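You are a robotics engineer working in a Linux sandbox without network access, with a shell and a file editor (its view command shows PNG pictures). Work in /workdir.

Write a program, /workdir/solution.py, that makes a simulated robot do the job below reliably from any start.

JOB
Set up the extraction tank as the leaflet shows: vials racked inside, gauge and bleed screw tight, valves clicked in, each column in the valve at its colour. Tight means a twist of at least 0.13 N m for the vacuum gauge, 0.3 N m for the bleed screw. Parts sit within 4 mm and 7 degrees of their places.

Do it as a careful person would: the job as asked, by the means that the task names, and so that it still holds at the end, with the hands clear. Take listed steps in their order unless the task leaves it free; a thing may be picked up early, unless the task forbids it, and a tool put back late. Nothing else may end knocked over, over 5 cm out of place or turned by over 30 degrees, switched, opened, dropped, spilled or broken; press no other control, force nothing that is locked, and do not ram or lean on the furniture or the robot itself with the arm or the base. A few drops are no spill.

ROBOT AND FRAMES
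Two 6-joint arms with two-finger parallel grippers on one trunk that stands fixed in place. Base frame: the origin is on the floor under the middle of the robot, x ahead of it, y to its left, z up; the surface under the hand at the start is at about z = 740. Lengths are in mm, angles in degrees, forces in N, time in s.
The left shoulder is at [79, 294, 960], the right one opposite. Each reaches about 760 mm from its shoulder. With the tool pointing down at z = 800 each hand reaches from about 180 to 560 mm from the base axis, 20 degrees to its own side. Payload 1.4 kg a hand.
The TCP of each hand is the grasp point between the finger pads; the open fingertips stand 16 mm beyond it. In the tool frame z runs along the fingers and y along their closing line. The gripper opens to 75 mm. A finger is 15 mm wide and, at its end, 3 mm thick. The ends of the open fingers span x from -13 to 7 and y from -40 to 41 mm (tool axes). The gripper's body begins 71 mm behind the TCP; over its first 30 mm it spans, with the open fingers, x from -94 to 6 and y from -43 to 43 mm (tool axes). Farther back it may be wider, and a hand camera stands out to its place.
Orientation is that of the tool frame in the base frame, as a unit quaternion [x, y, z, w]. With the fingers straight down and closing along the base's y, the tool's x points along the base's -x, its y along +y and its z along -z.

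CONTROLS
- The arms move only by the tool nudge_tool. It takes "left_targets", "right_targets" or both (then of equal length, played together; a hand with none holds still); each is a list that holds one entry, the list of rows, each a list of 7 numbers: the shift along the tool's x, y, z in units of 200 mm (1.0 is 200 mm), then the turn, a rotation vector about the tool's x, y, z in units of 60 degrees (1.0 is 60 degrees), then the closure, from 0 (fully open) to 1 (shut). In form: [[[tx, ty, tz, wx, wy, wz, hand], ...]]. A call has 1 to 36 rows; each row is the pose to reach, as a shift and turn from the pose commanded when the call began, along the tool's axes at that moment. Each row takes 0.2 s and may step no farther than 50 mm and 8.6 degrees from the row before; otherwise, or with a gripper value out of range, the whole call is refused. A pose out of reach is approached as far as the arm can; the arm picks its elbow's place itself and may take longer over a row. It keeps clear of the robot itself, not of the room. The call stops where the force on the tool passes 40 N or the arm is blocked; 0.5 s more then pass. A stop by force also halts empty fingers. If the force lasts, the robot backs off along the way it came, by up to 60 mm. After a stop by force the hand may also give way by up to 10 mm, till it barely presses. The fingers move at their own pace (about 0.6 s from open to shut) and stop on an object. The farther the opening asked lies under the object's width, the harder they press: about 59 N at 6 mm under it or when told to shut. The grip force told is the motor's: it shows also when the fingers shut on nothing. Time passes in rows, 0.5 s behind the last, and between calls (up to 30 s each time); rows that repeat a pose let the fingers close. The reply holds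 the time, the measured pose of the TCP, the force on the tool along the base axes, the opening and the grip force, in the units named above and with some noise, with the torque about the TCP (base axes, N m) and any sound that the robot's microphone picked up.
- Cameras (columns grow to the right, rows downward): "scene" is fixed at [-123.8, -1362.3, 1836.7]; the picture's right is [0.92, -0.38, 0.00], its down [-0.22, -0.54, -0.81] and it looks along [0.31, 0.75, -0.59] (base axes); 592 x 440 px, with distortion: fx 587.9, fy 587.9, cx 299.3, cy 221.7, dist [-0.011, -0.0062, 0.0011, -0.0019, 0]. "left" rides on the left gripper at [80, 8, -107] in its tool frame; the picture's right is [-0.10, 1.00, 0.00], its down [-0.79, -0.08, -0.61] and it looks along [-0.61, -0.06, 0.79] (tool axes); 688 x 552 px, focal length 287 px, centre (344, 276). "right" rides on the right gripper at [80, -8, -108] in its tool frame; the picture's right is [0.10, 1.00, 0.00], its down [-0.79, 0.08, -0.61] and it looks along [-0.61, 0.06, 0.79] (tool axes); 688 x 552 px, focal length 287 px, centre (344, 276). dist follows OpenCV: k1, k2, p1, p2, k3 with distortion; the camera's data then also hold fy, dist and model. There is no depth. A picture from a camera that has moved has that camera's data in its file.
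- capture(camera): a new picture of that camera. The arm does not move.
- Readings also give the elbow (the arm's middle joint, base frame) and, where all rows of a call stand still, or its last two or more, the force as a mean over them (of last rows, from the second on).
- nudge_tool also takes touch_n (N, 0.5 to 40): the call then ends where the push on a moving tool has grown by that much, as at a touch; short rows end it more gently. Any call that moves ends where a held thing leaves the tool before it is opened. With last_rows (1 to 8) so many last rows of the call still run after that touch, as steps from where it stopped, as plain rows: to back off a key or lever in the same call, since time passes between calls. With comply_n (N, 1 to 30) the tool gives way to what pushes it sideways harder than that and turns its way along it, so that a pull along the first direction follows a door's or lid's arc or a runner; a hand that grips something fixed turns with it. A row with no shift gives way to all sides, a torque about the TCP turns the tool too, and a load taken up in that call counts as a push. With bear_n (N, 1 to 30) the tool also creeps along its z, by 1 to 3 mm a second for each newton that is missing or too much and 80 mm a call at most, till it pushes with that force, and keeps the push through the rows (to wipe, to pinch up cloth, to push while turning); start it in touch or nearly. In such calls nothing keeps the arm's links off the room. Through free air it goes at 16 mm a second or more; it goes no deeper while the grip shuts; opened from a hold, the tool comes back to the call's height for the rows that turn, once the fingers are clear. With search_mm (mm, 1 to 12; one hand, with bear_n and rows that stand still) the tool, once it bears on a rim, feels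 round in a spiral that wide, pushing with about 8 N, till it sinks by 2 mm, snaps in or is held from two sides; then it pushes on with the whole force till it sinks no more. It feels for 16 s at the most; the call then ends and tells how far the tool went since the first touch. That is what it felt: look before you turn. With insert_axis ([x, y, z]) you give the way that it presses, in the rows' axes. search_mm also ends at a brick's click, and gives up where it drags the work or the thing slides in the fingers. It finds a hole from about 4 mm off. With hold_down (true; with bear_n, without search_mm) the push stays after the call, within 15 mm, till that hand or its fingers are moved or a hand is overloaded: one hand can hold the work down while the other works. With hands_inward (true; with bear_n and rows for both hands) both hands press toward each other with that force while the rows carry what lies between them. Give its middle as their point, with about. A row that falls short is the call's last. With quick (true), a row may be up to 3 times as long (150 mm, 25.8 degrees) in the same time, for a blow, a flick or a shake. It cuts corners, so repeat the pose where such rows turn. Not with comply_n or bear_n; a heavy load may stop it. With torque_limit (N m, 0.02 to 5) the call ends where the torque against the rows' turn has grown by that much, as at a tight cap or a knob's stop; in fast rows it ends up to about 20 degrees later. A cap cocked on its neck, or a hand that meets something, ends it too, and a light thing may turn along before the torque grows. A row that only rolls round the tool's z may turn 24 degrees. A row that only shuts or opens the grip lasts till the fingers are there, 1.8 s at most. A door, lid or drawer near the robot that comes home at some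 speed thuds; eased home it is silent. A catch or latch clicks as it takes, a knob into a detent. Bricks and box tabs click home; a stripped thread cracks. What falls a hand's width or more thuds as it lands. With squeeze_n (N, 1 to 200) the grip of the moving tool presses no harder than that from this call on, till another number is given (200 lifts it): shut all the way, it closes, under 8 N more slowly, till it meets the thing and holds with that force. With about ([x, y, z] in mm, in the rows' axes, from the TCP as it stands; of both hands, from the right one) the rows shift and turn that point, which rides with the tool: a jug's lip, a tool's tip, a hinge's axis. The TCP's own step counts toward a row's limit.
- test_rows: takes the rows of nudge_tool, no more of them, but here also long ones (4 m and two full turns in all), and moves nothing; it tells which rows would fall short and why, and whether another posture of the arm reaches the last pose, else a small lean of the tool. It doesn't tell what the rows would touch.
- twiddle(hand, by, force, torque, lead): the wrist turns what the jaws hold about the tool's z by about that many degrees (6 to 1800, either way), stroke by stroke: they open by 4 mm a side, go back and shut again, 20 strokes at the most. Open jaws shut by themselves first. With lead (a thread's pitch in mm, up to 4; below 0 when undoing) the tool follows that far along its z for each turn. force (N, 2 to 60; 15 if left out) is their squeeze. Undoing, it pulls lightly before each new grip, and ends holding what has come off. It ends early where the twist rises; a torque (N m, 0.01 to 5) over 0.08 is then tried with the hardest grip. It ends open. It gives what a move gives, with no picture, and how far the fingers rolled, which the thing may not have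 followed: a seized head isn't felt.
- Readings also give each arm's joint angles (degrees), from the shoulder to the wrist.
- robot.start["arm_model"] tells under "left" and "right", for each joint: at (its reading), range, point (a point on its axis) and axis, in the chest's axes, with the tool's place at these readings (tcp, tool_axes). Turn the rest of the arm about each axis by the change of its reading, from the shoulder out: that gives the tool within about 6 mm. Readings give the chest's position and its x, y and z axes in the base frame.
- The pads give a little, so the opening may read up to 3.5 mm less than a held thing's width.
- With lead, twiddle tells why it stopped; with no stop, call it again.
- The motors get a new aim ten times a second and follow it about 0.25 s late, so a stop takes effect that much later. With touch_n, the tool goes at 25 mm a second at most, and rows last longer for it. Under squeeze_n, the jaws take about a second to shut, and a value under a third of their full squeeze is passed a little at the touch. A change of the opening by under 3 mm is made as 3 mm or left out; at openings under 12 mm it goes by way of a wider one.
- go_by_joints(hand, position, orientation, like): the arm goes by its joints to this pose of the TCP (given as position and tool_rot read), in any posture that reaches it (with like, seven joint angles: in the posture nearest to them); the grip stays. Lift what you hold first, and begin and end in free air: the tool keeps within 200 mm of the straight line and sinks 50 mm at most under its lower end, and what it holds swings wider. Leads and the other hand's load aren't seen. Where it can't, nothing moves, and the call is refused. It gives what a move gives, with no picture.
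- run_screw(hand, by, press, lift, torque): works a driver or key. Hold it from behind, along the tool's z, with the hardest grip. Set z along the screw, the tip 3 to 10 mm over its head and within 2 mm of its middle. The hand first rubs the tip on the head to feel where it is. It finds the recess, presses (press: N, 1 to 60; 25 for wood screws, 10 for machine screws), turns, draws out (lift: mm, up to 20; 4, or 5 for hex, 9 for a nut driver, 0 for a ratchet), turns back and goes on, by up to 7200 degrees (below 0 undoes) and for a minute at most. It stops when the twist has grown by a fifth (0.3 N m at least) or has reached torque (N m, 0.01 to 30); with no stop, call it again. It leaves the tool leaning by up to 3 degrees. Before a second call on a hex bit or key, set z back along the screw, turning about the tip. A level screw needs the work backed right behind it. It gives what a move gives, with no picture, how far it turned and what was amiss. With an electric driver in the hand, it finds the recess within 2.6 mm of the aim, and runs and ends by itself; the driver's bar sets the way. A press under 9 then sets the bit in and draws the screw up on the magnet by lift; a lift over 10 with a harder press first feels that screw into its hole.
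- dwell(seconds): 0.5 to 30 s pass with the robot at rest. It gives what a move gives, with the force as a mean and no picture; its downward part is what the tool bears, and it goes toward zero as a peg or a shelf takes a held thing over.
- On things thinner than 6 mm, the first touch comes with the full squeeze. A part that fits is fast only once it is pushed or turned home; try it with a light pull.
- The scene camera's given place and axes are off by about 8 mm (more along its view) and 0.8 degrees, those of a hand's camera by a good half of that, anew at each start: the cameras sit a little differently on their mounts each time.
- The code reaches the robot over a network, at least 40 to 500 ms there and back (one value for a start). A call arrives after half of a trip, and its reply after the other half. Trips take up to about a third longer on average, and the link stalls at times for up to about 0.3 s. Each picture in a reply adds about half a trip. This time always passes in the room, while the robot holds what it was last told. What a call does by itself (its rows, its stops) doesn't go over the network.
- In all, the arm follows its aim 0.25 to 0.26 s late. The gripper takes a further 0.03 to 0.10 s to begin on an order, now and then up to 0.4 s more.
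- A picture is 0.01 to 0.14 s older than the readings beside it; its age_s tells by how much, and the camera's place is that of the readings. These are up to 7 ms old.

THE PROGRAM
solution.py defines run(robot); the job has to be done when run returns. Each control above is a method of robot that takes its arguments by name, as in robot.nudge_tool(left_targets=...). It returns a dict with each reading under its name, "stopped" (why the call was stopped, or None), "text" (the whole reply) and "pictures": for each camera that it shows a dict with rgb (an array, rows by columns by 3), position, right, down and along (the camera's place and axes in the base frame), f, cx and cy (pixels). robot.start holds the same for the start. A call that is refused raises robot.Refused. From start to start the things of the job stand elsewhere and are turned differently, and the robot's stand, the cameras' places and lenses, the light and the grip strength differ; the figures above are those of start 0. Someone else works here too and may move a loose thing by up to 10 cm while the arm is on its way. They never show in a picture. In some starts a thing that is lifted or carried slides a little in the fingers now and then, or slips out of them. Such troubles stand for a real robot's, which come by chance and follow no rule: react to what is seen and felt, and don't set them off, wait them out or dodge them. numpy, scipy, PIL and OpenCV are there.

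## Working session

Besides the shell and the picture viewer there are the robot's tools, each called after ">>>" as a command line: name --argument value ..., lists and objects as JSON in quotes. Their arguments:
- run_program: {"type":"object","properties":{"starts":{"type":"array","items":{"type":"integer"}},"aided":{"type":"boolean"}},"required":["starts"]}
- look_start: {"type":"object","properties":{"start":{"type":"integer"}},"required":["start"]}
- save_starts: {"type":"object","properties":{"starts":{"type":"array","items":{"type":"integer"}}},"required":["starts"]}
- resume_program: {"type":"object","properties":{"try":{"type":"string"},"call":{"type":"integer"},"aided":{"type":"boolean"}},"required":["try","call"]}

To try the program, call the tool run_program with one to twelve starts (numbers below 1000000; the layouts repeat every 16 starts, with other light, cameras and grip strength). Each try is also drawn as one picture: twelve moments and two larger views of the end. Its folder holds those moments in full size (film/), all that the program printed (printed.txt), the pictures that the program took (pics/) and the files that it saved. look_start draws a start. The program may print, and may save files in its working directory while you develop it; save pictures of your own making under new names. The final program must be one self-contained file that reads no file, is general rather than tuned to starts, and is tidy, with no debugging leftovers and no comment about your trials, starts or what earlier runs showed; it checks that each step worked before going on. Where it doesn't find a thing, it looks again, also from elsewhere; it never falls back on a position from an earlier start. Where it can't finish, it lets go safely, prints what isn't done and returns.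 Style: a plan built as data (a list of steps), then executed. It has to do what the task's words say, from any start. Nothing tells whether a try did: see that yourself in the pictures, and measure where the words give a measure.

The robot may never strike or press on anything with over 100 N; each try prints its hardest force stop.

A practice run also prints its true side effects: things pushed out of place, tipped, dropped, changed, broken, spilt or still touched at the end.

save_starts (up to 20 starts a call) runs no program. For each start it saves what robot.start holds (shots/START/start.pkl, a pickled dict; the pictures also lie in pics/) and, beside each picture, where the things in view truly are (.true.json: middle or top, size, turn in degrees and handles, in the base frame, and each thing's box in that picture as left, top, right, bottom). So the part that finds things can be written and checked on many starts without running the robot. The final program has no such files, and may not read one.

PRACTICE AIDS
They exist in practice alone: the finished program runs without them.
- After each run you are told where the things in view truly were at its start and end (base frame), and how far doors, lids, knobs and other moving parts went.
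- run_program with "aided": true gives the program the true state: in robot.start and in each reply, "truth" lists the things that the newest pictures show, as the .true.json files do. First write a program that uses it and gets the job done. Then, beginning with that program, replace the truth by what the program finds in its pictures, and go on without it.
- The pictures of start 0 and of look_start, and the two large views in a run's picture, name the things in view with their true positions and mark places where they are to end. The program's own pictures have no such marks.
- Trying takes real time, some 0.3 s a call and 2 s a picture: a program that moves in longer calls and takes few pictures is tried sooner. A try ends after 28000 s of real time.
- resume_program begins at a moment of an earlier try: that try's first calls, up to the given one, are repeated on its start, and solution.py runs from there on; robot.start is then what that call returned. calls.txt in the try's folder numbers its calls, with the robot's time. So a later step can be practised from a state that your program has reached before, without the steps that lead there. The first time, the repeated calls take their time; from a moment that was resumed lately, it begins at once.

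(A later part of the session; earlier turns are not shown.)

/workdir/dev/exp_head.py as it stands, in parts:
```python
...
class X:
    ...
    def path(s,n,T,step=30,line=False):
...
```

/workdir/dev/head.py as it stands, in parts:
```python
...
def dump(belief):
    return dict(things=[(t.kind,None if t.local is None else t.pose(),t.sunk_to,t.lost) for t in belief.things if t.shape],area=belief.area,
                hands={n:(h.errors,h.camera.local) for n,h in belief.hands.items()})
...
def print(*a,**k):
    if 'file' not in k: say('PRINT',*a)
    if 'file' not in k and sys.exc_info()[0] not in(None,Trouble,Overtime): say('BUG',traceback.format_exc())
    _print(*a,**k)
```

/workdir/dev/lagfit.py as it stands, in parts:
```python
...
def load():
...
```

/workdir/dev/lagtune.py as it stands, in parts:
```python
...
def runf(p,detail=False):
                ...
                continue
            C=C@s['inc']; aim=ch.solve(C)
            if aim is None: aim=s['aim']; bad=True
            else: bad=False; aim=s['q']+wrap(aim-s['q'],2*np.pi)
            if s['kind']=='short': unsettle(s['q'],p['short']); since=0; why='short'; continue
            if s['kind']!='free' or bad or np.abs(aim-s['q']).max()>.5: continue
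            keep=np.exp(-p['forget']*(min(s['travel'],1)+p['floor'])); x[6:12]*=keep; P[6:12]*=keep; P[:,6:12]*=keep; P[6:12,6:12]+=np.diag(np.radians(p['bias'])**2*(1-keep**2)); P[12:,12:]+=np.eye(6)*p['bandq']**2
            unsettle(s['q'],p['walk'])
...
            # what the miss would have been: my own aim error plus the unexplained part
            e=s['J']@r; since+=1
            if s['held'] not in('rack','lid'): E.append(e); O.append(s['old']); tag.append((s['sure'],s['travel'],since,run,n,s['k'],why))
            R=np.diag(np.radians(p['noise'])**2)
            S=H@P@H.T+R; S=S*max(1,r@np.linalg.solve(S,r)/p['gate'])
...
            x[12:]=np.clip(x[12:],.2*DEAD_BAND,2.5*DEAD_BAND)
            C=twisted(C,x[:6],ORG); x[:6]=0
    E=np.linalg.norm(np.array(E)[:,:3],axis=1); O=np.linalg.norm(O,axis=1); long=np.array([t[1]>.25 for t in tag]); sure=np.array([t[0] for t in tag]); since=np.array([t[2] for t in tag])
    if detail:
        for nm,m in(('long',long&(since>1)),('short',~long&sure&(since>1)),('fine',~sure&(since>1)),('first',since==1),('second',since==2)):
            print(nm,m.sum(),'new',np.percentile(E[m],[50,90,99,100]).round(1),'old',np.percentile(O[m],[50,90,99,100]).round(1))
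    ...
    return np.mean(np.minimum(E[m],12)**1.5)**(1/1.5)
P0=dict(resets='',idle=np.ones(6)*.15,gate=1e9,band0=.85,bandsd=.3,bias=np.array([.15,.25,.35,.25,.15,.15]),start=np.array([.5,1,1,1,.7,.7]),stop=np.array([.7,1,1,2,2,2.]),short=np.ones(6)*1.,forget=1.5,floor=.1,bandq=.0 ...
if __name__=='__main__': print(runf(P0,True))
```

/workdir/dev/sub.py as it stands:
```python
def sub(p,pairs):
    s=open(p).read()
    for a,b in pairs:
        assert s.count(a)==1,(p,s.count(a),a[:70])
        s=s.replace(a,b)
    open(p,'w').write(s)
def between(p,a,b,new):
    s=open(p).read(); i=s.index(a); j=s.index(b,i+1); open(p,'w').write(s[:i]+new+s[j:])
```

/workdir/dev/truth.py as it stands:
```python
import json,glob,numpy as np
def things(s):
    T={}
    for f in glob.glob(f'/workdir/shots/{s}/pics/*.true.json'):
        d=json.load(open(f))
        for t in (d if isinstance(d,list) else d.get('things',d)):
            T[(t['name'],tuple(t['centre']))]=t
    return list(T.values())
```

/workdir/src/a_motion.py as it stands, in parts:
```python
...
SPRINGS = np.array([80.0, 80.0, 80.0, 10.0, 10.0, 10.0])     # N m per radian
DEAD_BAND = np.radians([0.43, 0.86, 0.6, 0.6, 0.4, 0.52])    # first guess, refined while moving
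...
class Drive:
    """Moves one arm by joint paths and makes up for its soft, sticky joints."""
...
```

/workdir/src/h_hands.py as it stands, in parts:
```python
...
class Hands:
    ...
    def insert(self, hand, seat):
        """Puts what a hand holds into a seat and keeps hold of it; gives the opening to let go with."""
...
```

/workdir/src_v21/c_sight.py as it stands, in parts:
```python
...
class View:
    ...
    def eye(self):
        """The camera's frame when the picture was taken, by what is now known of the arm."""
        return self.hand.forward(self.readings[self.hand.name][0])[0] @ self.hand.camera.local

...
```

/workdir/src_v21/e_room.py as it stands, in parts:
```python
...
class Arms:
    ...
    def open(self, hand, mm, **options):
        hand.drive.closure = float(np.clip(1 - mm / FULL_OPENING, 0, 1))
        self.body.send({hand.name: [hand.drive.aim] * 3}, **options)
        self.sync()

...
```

```bash
cd /workdir; python dev/lagfit.py >/dev/null; python - <<'E'
import sys; sys.path.insert(0,'dev')
from sub import sub
sub('dev/lagtune.py',[("            if s['held'] not in('rack','lid'): E.append","            if s['held']: HELD.append((s['held'],r,s['J'],s['way'],run))\n            if s['held'] in('rack','lid'): continue\n            if s['held'] not in('rack','lid'): E.append"),("ORG=","HELD=[]\nORG=")])
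E
cat > /tmp/t7.py <<'E'
import sys; sys.path.insert(0,'/workdir/dev')
from lagtune import *
p=pickle.load(open('/tmp/p2.pkl','rb')); print(p); runf(p)
for kind in('rack','lid','vial','gauge','screw','valve','red'):
    H=[h for h in HELD if h[0]==kind]; a=np.concatenate([h[2][2]*1e-3/SPRINGS for h in H]); y=np.concatenate([h[1] for h in H]); W=a@y/(a@a)
    e=np.array([h[2]@h[1] for h in H])[:,:3]
    print(kind,len(H),'W %.2f N'%W,'res',np.degrees(y.reshape(-1,6).mean(0)).round(2),np.degrees(y.reshape(-1,6).std(0)).round(2),'->',np.degrees((y-W*a).reshape(-1,6).std(0)).round(2),'mm',e.mean(0).round(1),e.std(0).round(1))
E
OPENBLAS_NUM_THREADS=1 python /tmp/t7.py; sed -n '/^class Hand/,/^class Thing/p' src/c_sight.py | head -110
```

```text
{'resets': 'FBT', 'idle': array([0.15, 0.15, 0.15, 0.15, 0.15, 0.15]), 'gate': 15, 'band0': 0.85, 'bandsd': 0.3, 'bias': array([0.06, 0.1 , 0.14, 0.1 , 0.06, 0.06]), 'start': array([0.5, 1. , 1. , 1. , 0.7, 0.7]), 'stop': array([0.7, 1. , 1. , 2. , 2. , 2. ]), 'short': array([1., 1., 1., 1., 1., 1.]), 'forget': 1.5, 'floor': 0.1, 'bandq': 0.00013333333333333334, 'walk': array([0.01, 0.01, 0.01, 0.01, 0.01, 0.01]), 'noise': array([0.12, 0.28, 0.32, 0.3 , 0.18, 0.18]), 'load': 0.8}
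rack 69 W 1.38 N res [ 0.04 -0.47 -0.15 -0.07  0.04  0.06] [0.1  0.29 0.39 0.44 0.16 0.18] -> [0.1  0.28 0.4  0.43 0.15 0.18] mm [1.6 1.1 3.8] [1.3 1.  1.9]
lid 84 W 2.82 N res [ 0.02 -0.75 -0.48  0.45  0.41  0.03] [0.11 0.26 0.3  0.26 0.33 0.16] -> [0.11 0.26 0.3  0.32 0.31 0.17] mm [3.  0.5 6.6] [1.  1.3 1.8]
vial 222 W 0.16 N res [-0.   -0.05 -0.06  0.01 -0.01 -0.01] [0.09 0.2  0.29 0.23 0.14 0.14] -> [0.09 0.2  0.29 0.23 0.14 0.14] mm [0.3 0.  0.6] [1.  0.7 1.4]
gauge 40 W 0.55 N res [-0.02 -0.24 -0.03 -0.08 -0.04 -0.03] [0.1  0.22 0.26 0.2  0.13 0.13] -> [0.1  0.23 0.26 0.22 0.13 0.13] mm [0.6 0.  1.8] [1.1 1.2 1.7]
screw 38 W 0.80 N res [-0.   -0.15 -0.28 -0.03  0.03  0.03] [0.08 0.25 0.38 0.24 0.13 0.11] -> [0.08 0.24 0.38 0.24 0.13 0.11] mm [1.7 0.1 2.3] [1.2 1.1 2. ]
valve 372 W 0.11 N res [-0.   -0.1  -0.01 -0.05 -0.01  0.03] [0.11 0.32 0.58 0.48 0.2  0.16] -> [0.11 0.32 0.58 0.48 0.2  0.16] mm [ 0.3 -0.   1.1] [1.3 1.  2.6]
red 38 W 0.07 N res [ 0.01 -0.05  0.01 -0.04  0.03  0.03] [0.1  0.35 0.44 0.34 0.22 0.1 ] -> [0.1  0.35 0.44 0.34 0.22 0.1 ] mm [0.3 0.1 0.3] [1.1 0.9 3.2]
class Hand:
    """The true tool frame of an arm. Its errors: 6 joint offsets, 6 of play, 2 of sag and 5 of the shoulder's place."""

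    def __init__(self, drive, slot):
        self.drive, self.name, self.chain, self.slot = drive, drive.name, drive.chain, slot
        self.side = 1 if self.name == "left" else -1
        self.errors = np.r_[np.zeros(12), SAG, np.zeros(5)]
        self.q, self.opening = drive.q, drive.opening
        self.parent = self.camera = self.held = self.gripped = self.source = self.grey = None
        self.kind, self.lost = "hand", False
        self.cache = (None, None)

    @property
    def shape(self):
        return gripper(round(self.opening), self.side, True)

    def holds(self):
        return self.held is not None and self.opening > 0.65 * self.gripped

    def effects(self, q):
        torques = self.chain.weight_torques(q)
        return np.c_[np.eye(6), np.eye(6), torques * [0, 1, 1, 0, 0, 0], torques * [0, 0, 0, 1, 1, 1]]

    def base(self):
        return twisted(np.eye(4), np.r_[self.errors[14:], 0], self.chain.points[0])

    def forward(self, q):
        """The true tool frame and joint axes for a reading."""
        T, points, axes = self.chain.forward(q + self.effects(q) @ self.errors[:14])
        base = self.base()
        return base @ T, apply(base, points), axes @ base[:3, :3].T

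    def solve(self, T, exact=True):
        """The reading at which the tool truly has a frame; None if it is out of reach."""
        true = self.chain.solve(inverse(self.base()) @ T)
        if true is None:
            return None
        q = true - self.errors[:6]
        if exact:
            q = true - self.effects(q) @ self.errors[:14]
        return q if self.leeway(q) > 0 else None

    def leeway(self, q):
        """How many degrees the tightest joint has left, as it is read and as it truly stands."""
        offsets = self.errors[:6]
        return np.degrees(min((q + np.minimum(offsets, 0) - self.chain.low - STAY_OFF).min(),
                              (self.chain.high - STAY_OFF * [1, 1, 0, 1, 1, 1] - q - np.maximum(offsets, 0)).min()))

    def trunk_room(self, q, opening=40):
        """How far the hand keeps from the robot's body, both truly and as the robot reckons."""
        corners = gripper(round(opening), self.side).extremes
        return TRUNK.distance(np.vstack([apply(T, corners) for T in (self.forward(q)[0], self.chain.forward(q)[0])])).min()

    def state(self):
        key = self.q.tobytes() + self.errors.tobytes()
        if key != self.cache[0]:
            self.cache = key, self.forward(self.q)
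        return self.cache[1]

    def pose(self):
        return self.state()[0]

    def root(self):
        return self

    def twists(self):
        _, points, axes = self.state()
        J = np.zeros((6, UNKNOWNS))
        J[:, self.slot] = np.c_[np.vstack([np.cross(points, axes).T, axes.T]) @ self.effects(self.q),
                                carried(-points[0])[:, :5]]
        return J

    def correct(self, step):
        self.errors = self.errors + step


ARM_ERRORS = 19
UNKNOWNS = 2 * ARM_ERRORS + 6 * 26
COARSE = 4                                        # pixels to one of a rendering
SHADOW = 0.68                                     # how bright the bench is right beside a small thing
PLAY = np.radians([0.07, 0.06, 0.08, 0.12, 0.1, 0.1])
STAY_OFF = np.radians([2, 2, 10, 1.5, 20, 1.5])    # from the joints' ends and from singular postures
SAG = np.radians([0.03, 0.45])                    # per N m, of the big and of the small joints


def carried(offset):
    """Takes a twist to a point that lies at an offset from its own."""
    M = np.eye(6)
    M[:3, 3:] = np.cross(offset, np.eye(3))
    return M


def twisted(T, twist, centre):
    R = turn(twist[3:])
    return frame(centre + twist[:3] + R @ (T[:3, 3] - centre), R @ T[:3, :3])


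def turned(T, centre, degrees):
    """A frame turned about the upright through a point."""
    return twisted(T, np.r_[0, 0, 0, np.radians(degrees) * UP], centre)


def spread(mm, degrees):
    """Covariance of a twist from its standard deviations along and about each axis."""
    return np.diag(np.r_[np.broadcast_to(mm, 3), np.radians(np.broadcast_to(degrees, 3))] ** 2)


class Belief:
    """A Kalman filter over the arms' errors, the cameras' mounts and the poses of all parts."""
```

```bash
cd /workdir; cat /tmp/whole.log | grep -v Trying | wc -l; python - <<'E'
import sys; sys.path.insert(0,'dev')
from sub import sub
sub('dev/lagtune.py',[("            if s['held']: HELD.append((s['held'],r,s['J'],s['way'],run))\n            if s['held'] in('rack','lid'): continue\n            if s['held'] not in('rack','lid'): E.append","            if True: E.append"),
("r=aim-s['q']-H@x","r=aim-s['q']-H@x-WT.get(s['held'],0)*s['J'][2]*1e-3/SPRINGS-np.radians(p['sag'])*s['tau']"),("ORG=np","WT=dict(rack=1.4,lid=2.8,gauge=.55,screw=.8)\nDEAD_BAND=np.radians([.34,.88,.45,.57,.45,.32])\nORG=np"),
("R=np.diag(np.radians(p['noise'])**2)","R=np.diag((np.radians(p['noise'])+p['still']*DEAD_BAND*(s['moved']<np.radians(p['small'])))**2)"),("P0=dict(","P0=dict(still=0,small=.2,sag=np.zeros(6),")])
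E
cat > /tmp/t5.py <<'E'
import sys; sys.path.insert(0,'/workdir/dev')
from lagtune import *
p={**P0,**pickle.load(open('/tmp/p2.pkl','rb'))}; p['band0']=1; p['load']=.65; print(len(D))
e=lambda j,v:np.eye(6)[j]*v
for k,vs in(('still',[0,.5,1.5]),('sag',[e(2,0),e(2,-.03),e(2,-.05)]),('bias',[p['bias']*f for f in(.5,1,2)]),('forget',[.5,1.5,4]),('bandsd',[.15,.3]),('stop',[p['stop']*f for f in(.5,1)]),('start',[p['start']*f for f in(.3,1)]),('gate',[8,15,40])):
    r=[runf({**p,k:v}) for v in vs]; p[k]=vs[int(np.argmin(r))]; print(k,np.round(r,3),flush=True)
runf(p,True); pickle.dump(p,open('/tmp/p3.pkl','wb')); print(p)
E
OPENBLAS_NUM_THREADS=1 timeout 570 python /tmp/t5.py
```

```text
9
18
still [2.28 2.29 2.3 ]
sag [2.28 2.19 2.21]
bias [2.2  2.19 2.2 ]
forget [2.19 2.19 2.19]
bandsd [2.19 2.19]
stop [2.19 2.19]
start [2.18 2.19]
gate [2.17 2.18 2.19]
long 1377 new [ 1.6  3.8  6.3 18.3] old [ 3.4  8.8 18.4 37.5]
short 1158 new [ 1.6  3.6  8.7 71.3] old [ 2.8  7.6 12.5 33.5]
fine 947 new [ 1.3  3.   8.2 16.2] old [1.5 3.7 5.1 6.2]
first 67 new [ 2.1  6.4 13.4 13.8] old [ 2.3  6.2 18.9 26.9]
second 51 new [2.3 4.3 7.6 8.6] old [ 3.4  7.7 13.3 18.1]
71.3 28.4 (True, np.float64(0.022938654411970183), 108, '021_start106', 'left', 922) start
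51.4 33.5 (True, np.float64(0.006767573862057841), 106, '021_start106', 'left', 920) start
39.0 7.9 (True, np.float64(0.02051058162342101), 109, '021_start106', 'left', 923) start
28.1 11.9 (True, np.float64(0.007654112078499642), 107, '021_start106', 'left', 921) start
23.4 21.2 (True, np.float64(0.22213173835671224), 70, '021_start127', 'left', 826) stopped in row 4 (left hand): the torque grew by the amount 
18.3 12.6 (True, np.float64(1.890643584594566), 105, '021_start106', 'left', 918) start
17.2 18.8 (True, np.float64(0.09944011588651891), 15, '023_start80', 'left', 78) start
16.2 3.2 (False, np.float64(0.10123637925744311), 64, '021_start127', 'left', 793) stopped in row 4 (left hand): the torque grew by the amount 
15.5 14.4 (True, np.float64(0.07416247043505075), 49, '021_start127', 'left', 694) stopped in row 4 (left hand): the torque grew by the amount 
14.9 0.7 (False, np.float64(0.028126382085985724), 65, '021_start127', 'left', 806) stopped in row 4 (left hand): the torque grew by the amount 
13.8 14.7 (True, np.float64(0.1292393878172462), 1, '021_start86', 'right', 649) stopped in row 3 (right hand): the force on the tool passed 
13.5 11.7 (True, np.float64(1.0269234764638857), 22, '021_start49', 'left', 78) start
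{'still': 0, 'small': 0.2, 'sag': array([-0.  , -0.  , -0.03, -0.  , -0.  , -0.  ]), 'resets': 'FBT', 'idle': array([0.15, 0.15, 0.15, 0.15, 0.15, 0.15]), 'gate': 8, 'band0': 1, 'bandsd': 0.15, 'bias': array([0.06, 0.1 , 0.14, 0.1 , 0.06, 0.06]), 'start': array([0.15, 0.3 , 0.3 , 0.3 , 0.21, 0.21]), 'stop': array([0.7, 1. , 1. , 2. , 2. , 2. ]), 'short': array([1., 1., 1., 1., 1., 1.]), 'forget': 1.5, 'floor': 0.1, 'bandq': 0.00013333333333333334, 'walk': array([0.01, 0.01, 0.01, 0.01, 0.01, 0.01]), 'noise': array([0.12, 0.28, 0.32, 0.3 , 0.18, 0.18]), 'load': 0.65}
```

```bash
cd /workdir; awk '$1>=905 && $1<=935' runs/021_start106/log.txt | cut -c1-210; python - <<'E'
import sys; sys.path.insert(0,'/workdir/dev')
from rep import *
for run,a,b in(('021_start106',914,929),('021_start127',790,828),('023_start80',74,79)):
    start=pickle.load(open(f'runs/{run}/calls.pkl','rb'))[0]; ch=Drive('left',start).chain; print(run)
    for e in pickle.load(open(f'/tmp/w/{run}.pkl','rb')):
        if a<=e['k1']<=b and e['path'] is not None and e['n']=='left' and not e['wrench'] and e['slop']>0: print(e['k1'],e['slop'],e['T'][-2][:3,3].round(),'miss',(e['T'][-1]-e['T'][-2])[:3,3].round(),'dq',np.degrees(e['q']-e['path'][-1]).round(1),'low',np.degrees(e['q']-ch.low).round(),'hi',np.degrees(ch.high-e['q']).round().min())
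E
```

```text
 906  1738   look r rac0.34
 908  1741   straddle (401 -226 883 y15 p15) err [-0.5 -0.7 -2. ] open 28
 909  1742   grasp 12.9/14.4 51N
 909  1742   axis before [-2.3 -0.7 56.9]
 910  1744     push 12 [-1.1 -1.2  3.3] F [ 0.   0.8 14.5] lean 0.5
 911  1745      <nudge_tool>  heard: snap
 911  1745     push 18 [-1.6 -1.2 -1.7] F [ 0.6  0.3 16.3] lean 0.4
 916  1751   look r rac0.29
 916  1751 STEP column 1 in its valve
 916  1751  plan purple [469.3 281.9 747.5] axis [-0.1  1.   0. ] left a120 w15 [-4.9  0.  59.5] cost 13.6 STOP [529.3  65.  749.6] None  7.5s
 919  1767   look l 
 924  1774      <nudge_tool> stopped in row 4 (left hand): the force on the tool passed its limit at 41 N (the readings are from after the stop); the commanded pose is now the measured one stopped in row 4 (lef
 928  1779   straddle (467 301 757 y-264 p31) err [ 1.  -0.5 -1.8] open 32
 929  1781   grasp 18.9/14.8 31N
 931  1782   look l str0.52 pur0.85 shift [ 1.   1.9 -1.7] 1.7deg
 933  1792   carry (542 10 781 y-87 p31) open 18.5 [13.1  1.9 24. ] lean 1.0
 935  1794    lower [-6.5  3.1  0.3] -> [-6.6  3.1  0. ] F [0.3 0.1 3.7]
021_start106
918 inf [467. 302. 804.] miss [-4.  2. 12.] dq [ 0.1 -1.8  0.3  1.6  0.8  0. ] low [155. 128.  75. 147. 121. 223.] hi 13.0
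920 inf [467. 302. 781.] miss [-3.  1. 33.] dq [ 0.  -4.2 -0.8  4.7  0.6 -0.8] low [155. 129.  75. 147. 121. 223.] hi 13.0
921 inf [464. 303. 828.] miss [ -0.   0. -12.] dq [ 0.   1.1  1.1 -2.1  0.   0. ] low [155. 128.  75. 147. 121. 223.] hi 13.0
922 inf [467. 302. 781.] miss [-4.  1. 28.] dq [ 0.4 -3.1 -1.3  5.   1.3 -0.8] low [155. 130.  74. 147. 122. 223.] hi 13.0
923 inf [463. 303. 823.] miss [ 3. -1. -7.] dq [-0.   0.9  0.1 -1.3 -0.4  0. ] low [155. 129.  73. 148. 121. 223.] hi 13.0
924 inf [467. 302. 781.] miss [-11.   3.  37.] dq [ 0.4 -3.5 -2.2  8.3  1.9 -1.4] low [155. 129.  73. 150. 122. 222.] hi 14.0
925 inf [456. 305. 832.] miss [ 4. -2. -2.] dq [-0.  -0.1  0.6 -1.7 -0.4  0. ] low [155. 128.  73. 151. 122. 222.] hi 14.0
926 inf [467. 302. 781.] miss [  1.  -2. -18.] dq [-0.1  2.9 -0.9 -1.1 -0.9  0.5] low [155. 136.  75. 141. 119. 224.] hi 12.0
927 inf [468. 300. 777.] miss [ 2.  1. 15.] dq [-0.2 -2.1  0.   1.  -0.1  0.3] low [154. 132.  74. 144. 119. 225.] hi 11.0
928 6 [467. 302. 758.] miss [ 1. -1. -2.] dq [ 0.3  0.6 -0.6  0.2  0.5 -0. ] low [155. 136.  76. 138. 121. 224.] hi 12.0
021_start127
790 5 [ 421. -162.  891.] miss [ 3. -2. 12.] dq [-0.1 -1.   0.4 -1.9  1.3  0. ] low [216. 164.  15. 151. 147.  15.] hi 25.0
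791 5 [ 421. -162.  891.] miss [ 3. -1.  5.] dq [-0.1 -0.8  1.2 -2.4  1.  -0.4] low [216. 164.  15. 151. 147.  15.] hi 25.0
792 5 [ 421. -162.  891.] miss [ 3. -3. 12.] dq [-0.1  0.8 -3.6  0.7  1.  -0.1] low [216. 166.  11. 154. 147.  15.] hi 22.0
793 5 [ 421. -162.  891.] miss [ 2. -0. -2.] dq [-0.1 -0.4  2.2 -3.   1.  -0.1] low [216. 164.  16. 150. 147.  15.] hi 26.0
794 5 [ 421. -162.  891.] miss [ 2. -3. 16.] dq [-0.1  0.9 -5.1  2.6  0.1 -0. ] low [216. 166.   9. 156. 146.  15.] hi 20.0
804 5 [ 420. -162.  890.] miss [ 2. -2. 12.] dq [-0.2  0.2 -3.1  1.8 -0.3 -0.1] low [216. 165.  12. 155. 145.  15.] hi 21.0
805 5 [ 420. -162.  890.] miss [ 0. -2.  6.] dq [ 0.   0.2 -1.9  1.2 -0.2 -0. ] low [216. 165.  13. 154. 146.  15.] hi 22.0
806 5 [ 420. -162.  890.] miss [-0.  0. -0.] dq [ 0.   0.1 -0.3  0.5 -0.2 -0. ] low [216. 164.  15. 153. 146.  15.] hi 23.0
810 inf [ 420. -162.  900.] miss [-0.  1.  7.] dq [ 0.  -0.2 -1.2  1.6  0.   0. ] low [216. 163.  14. 155. 147.  16.] hi 21.0
813 5 [ 423. -161.  890.] miss [-1. -0.  2.] dq [ 0.1 -0.5  0.7 -0.5  0.2  0.3] low [216. 163.  17. 151. 145.  15.] hi 25.0
814 5 [ 423. -161.  890.] miss [ 1. -1.  2.] dq [-0.   0.9 -2.1  1.   0.1  0.1] low [216. 165.  14. 153. 145.  15.] hi 23.0
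815 5 [ 423. -161.  890.] miss [ 0. -0. -2.] dq [-0.  -0.8  2.  -1.8 -0.3 -0.6] low [216. 163.  18. 150. 145.  14.] hi 26.0
826 inf [ 421. -164.  906.] miss [ 1. -4. 21.] dq [ 0.   1.9 -8.4  4.2 -0.   0.1] low [216. 168.   2. 160. 148.  16.] hi 16.0
023_start80
74 inf [486.   8. 874.] miss [ 2. -3.  7.] dq [ 0.2 -0.9  0.1 -0.5  0.2  0.6] low [183. 145.  27. 152.  95. 148.] hi 24.0
78 inf [486.   8. 855.] miss [ -3.   6. -17.] dq [-0.3  1.5  0.9 -0.2 -0.2 -0.8] low [182. 147.  33. 148.  95. 146.] hi 28.0
79 inf [486.   8. 829.] miss [ 2. -1.  8.] dq [-0.  -0.3 -1.2  1.   0.1  0.1] low [183. 145.  36. 143.  95. 147.] hi 33.0
```

```bash
cd /workdir; pkill -f whole.py; pkill xargs; ls; wc -l src/*.py; cat src/a_motion.py
```

```text
dev
old
pics
runs
shots
solution.py
src
src_ctx3
src_v10
src_v12
src_v13
src_v14
src_v15
src_v18
src_v19
src_v20
src_v21
start0
v
   311 src/a_motion.py
   188 src/b_shapes.py
   517 src/c_sight.py
   283 src/d_search.py
   178 src/e_room.py
   434 src/f_eyes.py
   234 src/g_grips.py
   563 src/h_hands.py
   196 src/i_job.py
  2904 total
"""Sets up the extraction tank: rack and vials, lid, gauge and bleed screw, valves, columns.

PLAN, at the end, lists the steps. The parts are found by fitting their shapes to the cameras' pictures. Each move
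looks before and after, and what has been shifted or has slipped is looked for and taken again. Lengths are in mm.
"""
import re
from collections import namedtuple
from functools import cached_property, lru_cache
from itertools import product

import cv2
import numpy as np
from scipy.spatial.transform import Rotation

UP = np.array([0.0, 0.0, 1.0])
BENCH = 740.0
JOINTS = [0, 1, 3, 4, 5, 6]
SPRINGS = np.array([80.0, 80.0, 80.0, 10.0, 10.0, 10.0])     # N m per radian
DEAD_BAND = np.radians([0.43, 0.86, 0.6, 0.6, 0.4, 0.52])    # first guess, refined while moving
BACKLASH = np.radians([0.15, 0.06, 0.0, 0.05, 0.08, 0.06])
LINK_MASSES = [1.5, 1.0, 0.45, 0.4, 0.7]
FULL_OPENING = 75.0


class Trouble(Exception):
    """A step did not work as it should."""


# ---------------------------------------------------------------- geometry

def unit(v):
    v = np.asarray(v, float)
    return v / np.maximum(np.linalg.norm(v, axis=-1, keepdims=True), 1e-12)


def norm(v):
    return float(np.linalg.norm(v))


def cross(a, b):
    return np.array([a[1] * b[2] - a[2] * b[1], a[2] * b[0] - a[0] * b[2], a[0] * b[1] - a[1] * b[0]])


def angle_about(axis, a, b):
    """The turn in radians about a unit axis that takes a toward b."""
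    return np.arctan2(axis @ cross(a, b), a @ b - (a @ axis) * (b @ axis))


def turn(v):
    return cv2.Rodrigues(np.asarray(v, float))[0]


def turn_of(R):
    return Rotation.from_matrix(R).as_rotvec()


def frame(p=(0, 0, 0), R=np.eye(3)):
    T = np.eye(4)
    T[:3, :3], T[:3, 3] = R, p
    return T


def inverse(T):
    return frame(-T[:3, :3].T @ T[:3, 3], T[:3, :3].T)


def apply(T, points):
    return np.asarray(points, float) @ T[:3, :3].T + T[:3, 3]


def shifted(T, d):
    return frame(T[:3, 3] + d, T[:3, :3])


def blend(A, B, s):
    return frame(A[:3, 3] + s * (B[:3, 3] - A[:3, 3]),
                 turn(s * turn_of(B[:3, :3] @ A[:3, :3].T)) @ A[:3, :3])


def gap(A, B):
    """Distance in mm and angle in degrees between two frames."""
    return norm(A[:3, 3] - B[:3, 3]), np.degrees(norm(turn_of(A[:3, :3] @ B[:3, :3].T)))


def spin(degrees):
    return turn([0, 0, np.radians(degrees)])


def heading(v):
    return float(np.degrees(np.arctan2(v[1], v[0])))


def wrap(degrees, period=360.0):
    return (degrees + period / 2) % period - period / 2


def tool(p, yaw=0.0, pitch=0.0):
    """Tool frame that faces along yaw; pitch 0 points down, 90 points level. The pads stay upright."""
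    return frame(p, spin(yaw) @ turn([0, -np.radians(pitch), 0]) @ np.diag([-1.0, 1.0, -1.0]))


# ---------------------------------------------------------------- arms

class Chain:
    """Kinematics of one arm."""

    def __init__(self, model, chest):
        self.at = np.radians(np.array(model["at"])[JOINTS])
        self.low, self.high = np.radians(np.array(model["range"])[JOINTS]).T
        self.points = np.array(model["point"])[JOINTS] + chest
        self.axes = unit(np.array(model["axis"])[JOINTS])
        axes = Rotation.from_matrix(np.array(model["tool_axes"]).T).as_matrix()
        self.home = frame(np.array(model["tcp"]) + chest, axes)
        self.home_wrist = self.points[4] + self.axes[4] * (self.axes[4] @ (self.points[5] - self.points[4]))
        self.wrist = apply(inverse(self.home), self.home_wrist)
        self.low[2] = self.at[2] - angle_about(self.axes[1], *np.diff(self.points[1:4], axis=0))    # elbow straight

    def forward(self, q):
        """The tool frame, and a point on and the direction of each joint's axis."""
        R, t = np.eye(3), np.zeros(3)
        points, axes = np.empty((6, 3)), np.empty((6, 3))
        for j in range(6):
            points[j], axes[j] = R @ self.points[j] + t, R @ self.axes[j]
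            R = R @ turn(self.axes[j] * (q[j] - self.at[j]))
            t = points[j] - R @ self.points[j]
        return frame(t, R) @ self.home, points, axes

    def jacobian(self, q):
        T, points, axes = self.forward(q)
        return np.vstack([np.cross(axes, T[:3, 3] - points).T, axes.T])

    def solve(self, T):
        """Joint angles with the elbow up for a tool frame, whatever their ranges; None if it is too far."""
        (post, shoulder, elbow, knee), (pan, pitch, _, _, bend, roll) = self.points[:4], self.axes
        wrist = apply(T, self.wrist)
        first = angle_about(pan, self.home_wrist - post, wrist - post)
        back = turn(-first * pan)
        R, wrist = back @ T[:3, :3] @ self.home[:3, :3].T, post + back @ (wrist - post)
        fifth = np.arccos(np.clip(pitch @ R @ roll * np.sign(pitch @ cross(roll, bend)), -1, 1)) - self.at[4]
        total = angle_about(pitch, turn(fifth * bend) @ roll, R @ roll)
        sixth = angle_about(roll, pitch, (turn(total * pitch) @ turn(fifth * bend)).T @ R @ pitch)
        span = wrist - turn(total * pitch) @ (self.home_wrist - knee) - shoulder
        upper, lower = elbow - shoulder, knee - elbow
        cosine = (span @ span - upper @ upper - lower @ lower) / (2 * norm(upper) * norm(lower))
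        if abs(cosine) > 1:
            return None
        third = np.arccos(cosine) + self.low[2] - self.at[2]
        second = angle_about(pitch, upper + turn(third * pitch) @ lower, span)
        return wrap(self.at + [first, second, third, total - second - third, fifth, sixth], 2 * np.pi)

    def strength(self, q):
        """How many newtons the arm can bear down with before a joint yields too far."""
        return float((0.19 * SPRINGS / np.maximum(1e-3 * np.abs(self.jacobian(q)[2]), 1e-6)).min())

    def weight_torques(self, q):
        T, points, axes = self.forward(q)
        centres = np.array([(points[1] + points[2]) / 2, (points[2] + points[3]) / 2,
                            (points[3] + points[4]) / 2, points[4], points[5] + 30 * T[:3, 2]])
        moments = np.array(LINK_MASSES)[:, None] * centres
        torques = np.zeros(6)
        for j in range(1, 6):
            lever = moments[j - 1:].sum(0) - sum(LINK_MASSES[j - 1:]) * points[j]
            torques[j] = -9.81e-3 * (lever[1] * axes[j, 0] - lever[0] * axes[j, 1])
        return torques


class Drive:
    """Moves one arm by joint paths and makes up for its soft, sticky joints."""

    def __init__(self, name, start):
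        self.name = name
        self.chain = Chain(start["arm_model"][name], np.array([0.0, 0.0, round(start["chest position"][2])]))
        self.closure = max(0.0, 1 - start[name + "_opening"] / FULL_OPENING)
        self.q = None
        self.read(start)
        self.lag = np.stack([np.zeros(6), DEAD_BAND], 1)          # per joint: bias and half dead band
        self.lag_cov = np.array([np.diag([0.01 ** 2, (0.4 * w) ** 2]) for w in DEAD_BAND])
        self.anchor()

    def read(self, reply):
        name = self.name
        self.told = frame(reply[name + "_position"], Rotation.from_quat(reply[name + "_tool_rot"]).as_matrix())
        rough = np.radians(np.array(reply[name + "_joint angles"])[JOINTS])
        T = self.chain.forward(rough)[0]
        J = self.chain.jacobian(rough) * np.array([10, 10, 10, 1e3, 1e3, 1e3])[:, None]
        error = np.r_[10 * (self.told[:3, 3] - T[:3, 3]), 1e3 * turn_of(self.told[:3, :3] @ T[:3, :3].T)]
        self.motors = rough + np.linalg.solve(J.T @ J + 1e6 * np.eye(6), J.T @ error)
        self.trail(self.motors if self.q is None else self.q)
        self.opening = reply[name + "_opening"]
        self.force = np.array(reply[name + "_contact_force"])
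        self.torque = np.array(reply[name + "_ft_torque"])

    def trail(self, before):
        """The joints stay where they were before, as far as the gears' backlash lets them."""
        self.q = np.clip(before, self.motors - BACKLASH, self.motors + BACKLASH)

    def anchor(self):
        """Takes the command to be where the arm is, after a call that moved it by itself."""
        self.aim = self.motors.copy()
        self.way = np.zeros(6)
        self.lag[:, 0] = 0
        self.unsettle(0.015)

    def unsettle(self, radians):
        self.lag_cov[:, 0, 0] += radians ** 2

    def aims(self, path, wrench=None):
        """Commanded joint angles that make the arm follow a path while it pushes with a wrench."""
        out, way, mark = [], self.way.copy(), self.q.copy()
        for k, q in enumerate(path):
            moving = np.abs(q - mark) > np.radians(0.04)
            way[moving] = np.sign(q - mark)[moving]
            mark[moving] = q[moving]
            aim = q + self.lag[:, 0] + self.lag[:, 1] * way
            if wrench is not None:
                aim = aim + self.chain.jacobian(q).T @ (wrench[k] * [1e-3, 1e-3, 1e-3, 1, 1, 1]) / SPRINGS
            out.append(np.clip(aim, self.chain.low + 0.004, self.chain.high - 0.004))
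        return out, way

    def learn(self, before):
        """Updates the friction model from where a move through free air has ended."""
        travel = np.abs(self.q - before).max()
        for j in range(6):
            P = self.lag_cov[j] + np.diag([(0.0012 + 0.012 * min(travel, 1.0)) ** 2, 0.0003 ** 2])
            h = np.array([1.0, self.way[j]])
            gain = P @ h / (h @ P @ h + 0.0006 ** 2)
            self.lag[j] += gain * (self.aim[j] - self.q[j] - h @ self.lag[j])
            self.lag[j, 1] = np.clip(self.lag[j, 1], 0.2 * DEAD_BAND[j], 2.5 * DEAD_BAND[j])
            self.lag_cov[j] = P - np.outer(gain, h @ P)

    def fits_rows(self, a, b, count):
        """Whether a number of rows will do to get from one commanded posture to another."""
        frames = [self.chain.forward(a + (b - a) * k / count)[0] for k in range(count + 1)]
        return all(mm < 44 and degrees < 7.6 for mm, degrees in map(gap, frames, frames[1:]))

    def batch(self, aims):
        """How many of some commanded postures fit into one call, whose turn has to stay under half a circle."""
        turns = 60 * np.array(self.rows(aims[:36]))[:, 3:6]
        steps = np.linalg.norm(np.diff(turns, axis=0, prepend=0), axis=1)
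        return int(np.argmax(np.r_[(np.linalg.norm(turns, axis=1) > 150) | (steps > 8.4), True]))

    def rows(self, aims):
        origin = inverse(self.chain.forward(self.aim)[0])
        frames = [origin @ self.chain.forward(aim)[0] for aim in aims]
        return [[float(v) for v in np.r_[T[:3, 3] / 200, np.degrees(turn_of(T[:3, :3])) / 60, self.closure]] for T in frames]


class Body:
    """Both arms, and the calls that move them."""

    def __init__(self, robot):
        self.robot = robot
        self.drives = {name: Drive(name, robot.start) for name in ("left", "right")}
        self.snaps = 0                            # how often something has been heard to snap in
        self.stop = ""                            # why the last call was stopped
        self.clock = 0.0

    def take(self, reply):
        for drive in self.drives.values():
            drive.read(reply)
        self.stop, self.clock = reply["stopped"] or "", reply["clock"]
        self.snaps += any(line.startswith("heard") and ("snap" in line or "click" in line) for line in reply["text"].splitlines())
        return reply

    def readings(self):
        return {name: (drive.q, drive.opening) for name, drive in self.drives.items()}

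    def send(self, aims, **options):
        """Plays commanded joint paths of equal length; says whether they ran to their end."""
        drives = [self.drives[name] for name in aims]
        rows = {drive.name: [] for drive in drives}
        last = {drive.name: drive.aim for drive in drives}
        for k in range(len(aims[drives[0].name])):
            parts = next(n for n in range(1, 999) if all(d.fits_rows(last[d.name], aims[d.name][k], n) for d in drives))
            for name in rows:
                rows[name] += [last[name] + (aims[name][k] - last[name]) * (i + 1) / parts for i in range(parts)]
                last[name] = aims[name][k]
        while rows[drives[0].name]:
            count = min(drive.batch(rows[drive.name]) for drive in drives)
            targets = {drive.name + "_targets": [drive.rows(rows[drive.name][:count])] for drive in drives}
            reply = self.take(self.robot.nudge_tool(**targets, **options))
            short = re.search(r"out of reach.*?row (\d+)", reply["text"])
            for drive in drives:
                drive.aim = rows[drive.name][(int(short[1]) if short else count) - 1]
                del rows[drive.name][:count]
                if reply["stopped"]:
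                    drive.anchor()
                elif short:
                    drive.unsettle(0.01)
            if reply["stopped"] or short:
                return False
        return True

    def follow(self, paths, wrenches=None, slop=np.inf, **options):
        """Moves along joint paths, one per arm; a miss of under slop mm is put down to the joints' friction."""
        count = max(len(path) for path in paths.values())
        aims, before = {}, {}
        for name, path in paths.items():
            drive = self.drives[name]
            before[name] = drive.q
            aims[name], drive.way = drive.aims(path, (wrenches or {}).get(name))
            aims[name] += [aims[name][-1]] * (count - len(path))
        done = self.send(aims, **options)
        for name, path in paths.items() if done else ():
            drive, came = self.drives[name], before[name].copy()
            for q in path:
                came = np.where(np.abs(q - path[-1]) > np.radians(1), q, came)
            drive.trail(came)
            if gap(drive.told, drive.chain.forward(path[-1])[0])[0] < slop:
                drive.learn(before[name])
        return done
```

```bash
cd /workdir; cat dev/lagfit.py; echo ------; cat dev/lagtune.py
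```

```text
import sys; sys.path.insert(0,'/workdir/dev')
from rep import *
def load():
    D=[]
    for f in sorted(glob.glob('/tmp/w/*.pkl')):
        run=os.path.basename(f)[:-4]; EV=pickle.load(open(f,'rb')); start,calls=pickle.load(open(f'/workdir/runs/{run}/calls.pkl','rb'))
        for n in('left','right'):
            d=Drive(n,start); ch=d.chain; seq=[]
            for e in EV:
                if e['n']!=n:
                    if e['stop'] and not e['done'] and not any(o['k1']==e['k1'] and o['n']==n for o in EV):
                        d2=Drive(n,{**start,**calls[e['k1']-1][2]}); seq.append(dict(kind='else',why=e['stop'],C=ch.forward(d2.motors)[0],motors=d2.motors,k=e['k1']))
                    continue
                if e['stop'] and not e['done']: seq.append(dict(kind='stop',C=ch.forward(e['motors'])[0],motors=e['motors'],why=e['stop'],k=e['k1'])); continue
                if e['path'] is None: continue
                inc=inverse(ch.forward(e['aim0'])[0])@ch.forward(e['aim'])[0]
                miss=gap(e['told'],ch.forward(e['path'][-1])[0])[0]
                seq.append(dict(kind='short' if not e['done'] else 'free' if miss<e['slop'] else 'other',inc=inc,way=e['way'],q=e['q'],travel=np.abs(e['q']-e['before']).max(),J=ch.jacobian(e['q']),P=ch.forward(e['q'])[0][:3,3],
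                    k=e['k1'],old=ch.forward(e['q'])[0][:3,3]-ch.forward(e['path'][-1])[0][:3,3],sure=e['slop']==np.inf,held=e['held'] and e['held'][0],tau=ch.weight_torques(e['q']),aim=e['aim'],moved=np.abs(e['q']-e['before']),dq=e['q']-e['path'][-1]))
            D.append((run,n,ch,d.motors.copy(),seq))
    return D
if __name__=='__main__':
    D=load(); pickle.dump(D,open('/tmp/lag.pkl','wb'))
    for run,n,ch,m0,seq in D:
        pre=[]
        for s in seq:
            if s['kind'] in('stop','short','else'): break
            if s['kind']=='free' and s['sure'] and s['held'] not in('rack','lid'): pre.append(s)
        y=np.degrees([s['aim']-s['q'] for s in pre]); w=np.array([s['way'] for s in pre]); o=[]
        for j in range(6):
            A=np.c_[np.ones(len(y)),w[:,j]]; c=np.linalg.lstsq(A,y[:,j],rcond=None)[0]; o.append('%5.2f %4.2f ±%.2f'%(*c,np.std(y[:,j]-A@c)))
        print(run[4:].ljust(9),n[0],'%3d'%len(pre),' | '.join(o))
------
import sys; sys.path.insert(0,'/workdir/dev')
from rep import *
D=pickle.load(open('/tmp/lag.pkl','rb'))
HELD=[]
WT=dict(rack=1.4,lid=2.8,gauge=.55,screw=.8)
DEAD_BAND=np.radians([.34,.88,.45,.57,.45,.32])
ORG=np.array([350,0,900.])
def lever(P):
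    d=P-ORG; A=np.eye(6); A[:3,3:]=np.array([[0,d[2],-d[1]],[-d[2],0,d[0]],[d[1],-d[0],0]]); return A
def runf(p,detail=False):
    E=[]; O=[]; tag=[]
    for run,n,ch,m0,seq in D:
        C=ch.forward(m0)[0]; x=np.r_[np.zeros(6),np.zeros(6),DEAD_BAND*p['band0']]; P=np.zeros((18,18)); P[6:12,6:12]=np.diag(np.radians(p['bias'])**2); P[12:,12:]=np.diag((p['bandsd']*DEAD_BAND)**2)
        def unsettle(q,s):
            G=np.linalg.solve(lever(ch.forward(q)[0][:3,3]),ch.jacobian(q))*np.radians(s); P[:6,:6]+=G@G.T
        unsettle(m0,p['start']); since=0; why='start'
        for s in seq:
            if s['kind']=='stop':
                C=s['C']; P[:6]=0; P[:,:6]=0; unsettle(s['motors'],p['stop']); since=0; why=s['why']; continue
            if s['kind']=='else':
                w='T' if 'torque' in s['why'] else 'B' if 'blocked' in s['why'] else 'F' if 'force' in s['why'] else 'O'
                if w in p['resets']: C=s['C']; P[:6]=0; P[:,:6]=0; unsettle(s['motors'],p['idle'])
                continue
            C=C@s['inc']; aim=ch.solve(C)
            if aim is None: aim=s['aim']; bad=True
            else: bad=False; aim=s['q']+wrap(aim-s['q'],2*np.pi)
            if s['kind']=='short': unsettle(s['q'],p['short']); since=0; why='short'; continue
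            if s['kind']!='free' or bad or np.abs(aim-s['q']).max()>.5: continue
            keep=np.exp(-p['forget']*(min(s['travel'],1)+p['floor'])); x[6:12]*=keep; P[6:12]*=keep; P[:,6:12]*=keep; P[6:12,6:12]+=np.diag(np.radians(p['bias'])**2*(1-keep**2)); P[12:,12:]+=np.eye(6)*p['bandq']**2
            unsettle(s['q'],p['walk'])
            G=np.linalg.solve(s['J'],lever(s['P'])); H=np.c_[-G,np.eye(6),np.diag(s['way']*(1+p.get('load',0)*np.array([0,1,0,0,0,0])*(abs(s['tau'][1])/9-1)))]; r=aim-s['q']-H@x-WT.get(s['held'],0)*s['J'][2]*1e-3/SPRINGS-np.radians(p['sag'])*s['tau']
            # what the miss would have been: my own aim error plus the unexplained part
            e=s['J']@r; since+=1
            if True: E.append(e); O.append(s['old']); tag.append((s['sure'],s['travel'],since,run,n,s['k'],why))
            R=np.diag((np.radians(p['noise'])+p['still']*DEAD_BAND*(s['moved']<np.radians(p['small'])))**2)
            S=H@P@H.T+R; S=S*max(1,r@np.linalg.solve(S,r)/p['gate'])
            K=P@H.T@np.linalg.inv(S); x=x+K@r; P-=K@H@P; P[:]=(P+P.T)/2
            x[12:]=np.clip(x[12:],.2*DEAD_BAND,2.5*DEAD_BAND)
            C=twisted(C,x[:6],ORG); x[:6]=0
    E=np.linalg.norm(np.array(E)[:,:3],axis=1); O=np.linalg.norm(O,axis=1); long=np.array([t[1]>.25 for t in tag]); sure=np.array([t[0] for t in tag]); since=np.array([t[2] for t in tag])
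    if detail:
        for nm,m in(('long',long&(since>1)),('short',~long&sure&(since>1)),('fine',~sure&(since>1)),('first',since==1),('second',since==2)):
            print(nm,m.sum(),'new',np.percentile(E[m],[50,90,99,100]).round(1),'old',np.percentile(O[m],[50,90,99,100]).round(1))
        for i in np.argsort(-E)[:12]: print(round(E[i],1),round(O[i],1),tag[i][:6],tag[i][6][:60])
    m=since>1
    return np.mean(np.minimum(E[m],12)**1.5)**(1/1.5)
P0=dict(still=0,small=.2,sag=np.zeros(6),resets='',idle=np.ones(6)*.15,gate=1e9,band0=.85,bandsd=.3,bias=np.array([.15,.25,.35,.25,.15,.15]),start=np.array([.5,1,1,1,.7,.7]),stop=np.array([.7,1,1,2,2,2.]),short=np.ones(6)*1.,forget=1.5,floor=.1,bandq=.0002,walk=np.ones(6)*.01,noise=np.array([.08,.12,.15,.15,.1,.1]))
if __name__=='__main__': print(runf(P0,True))
```

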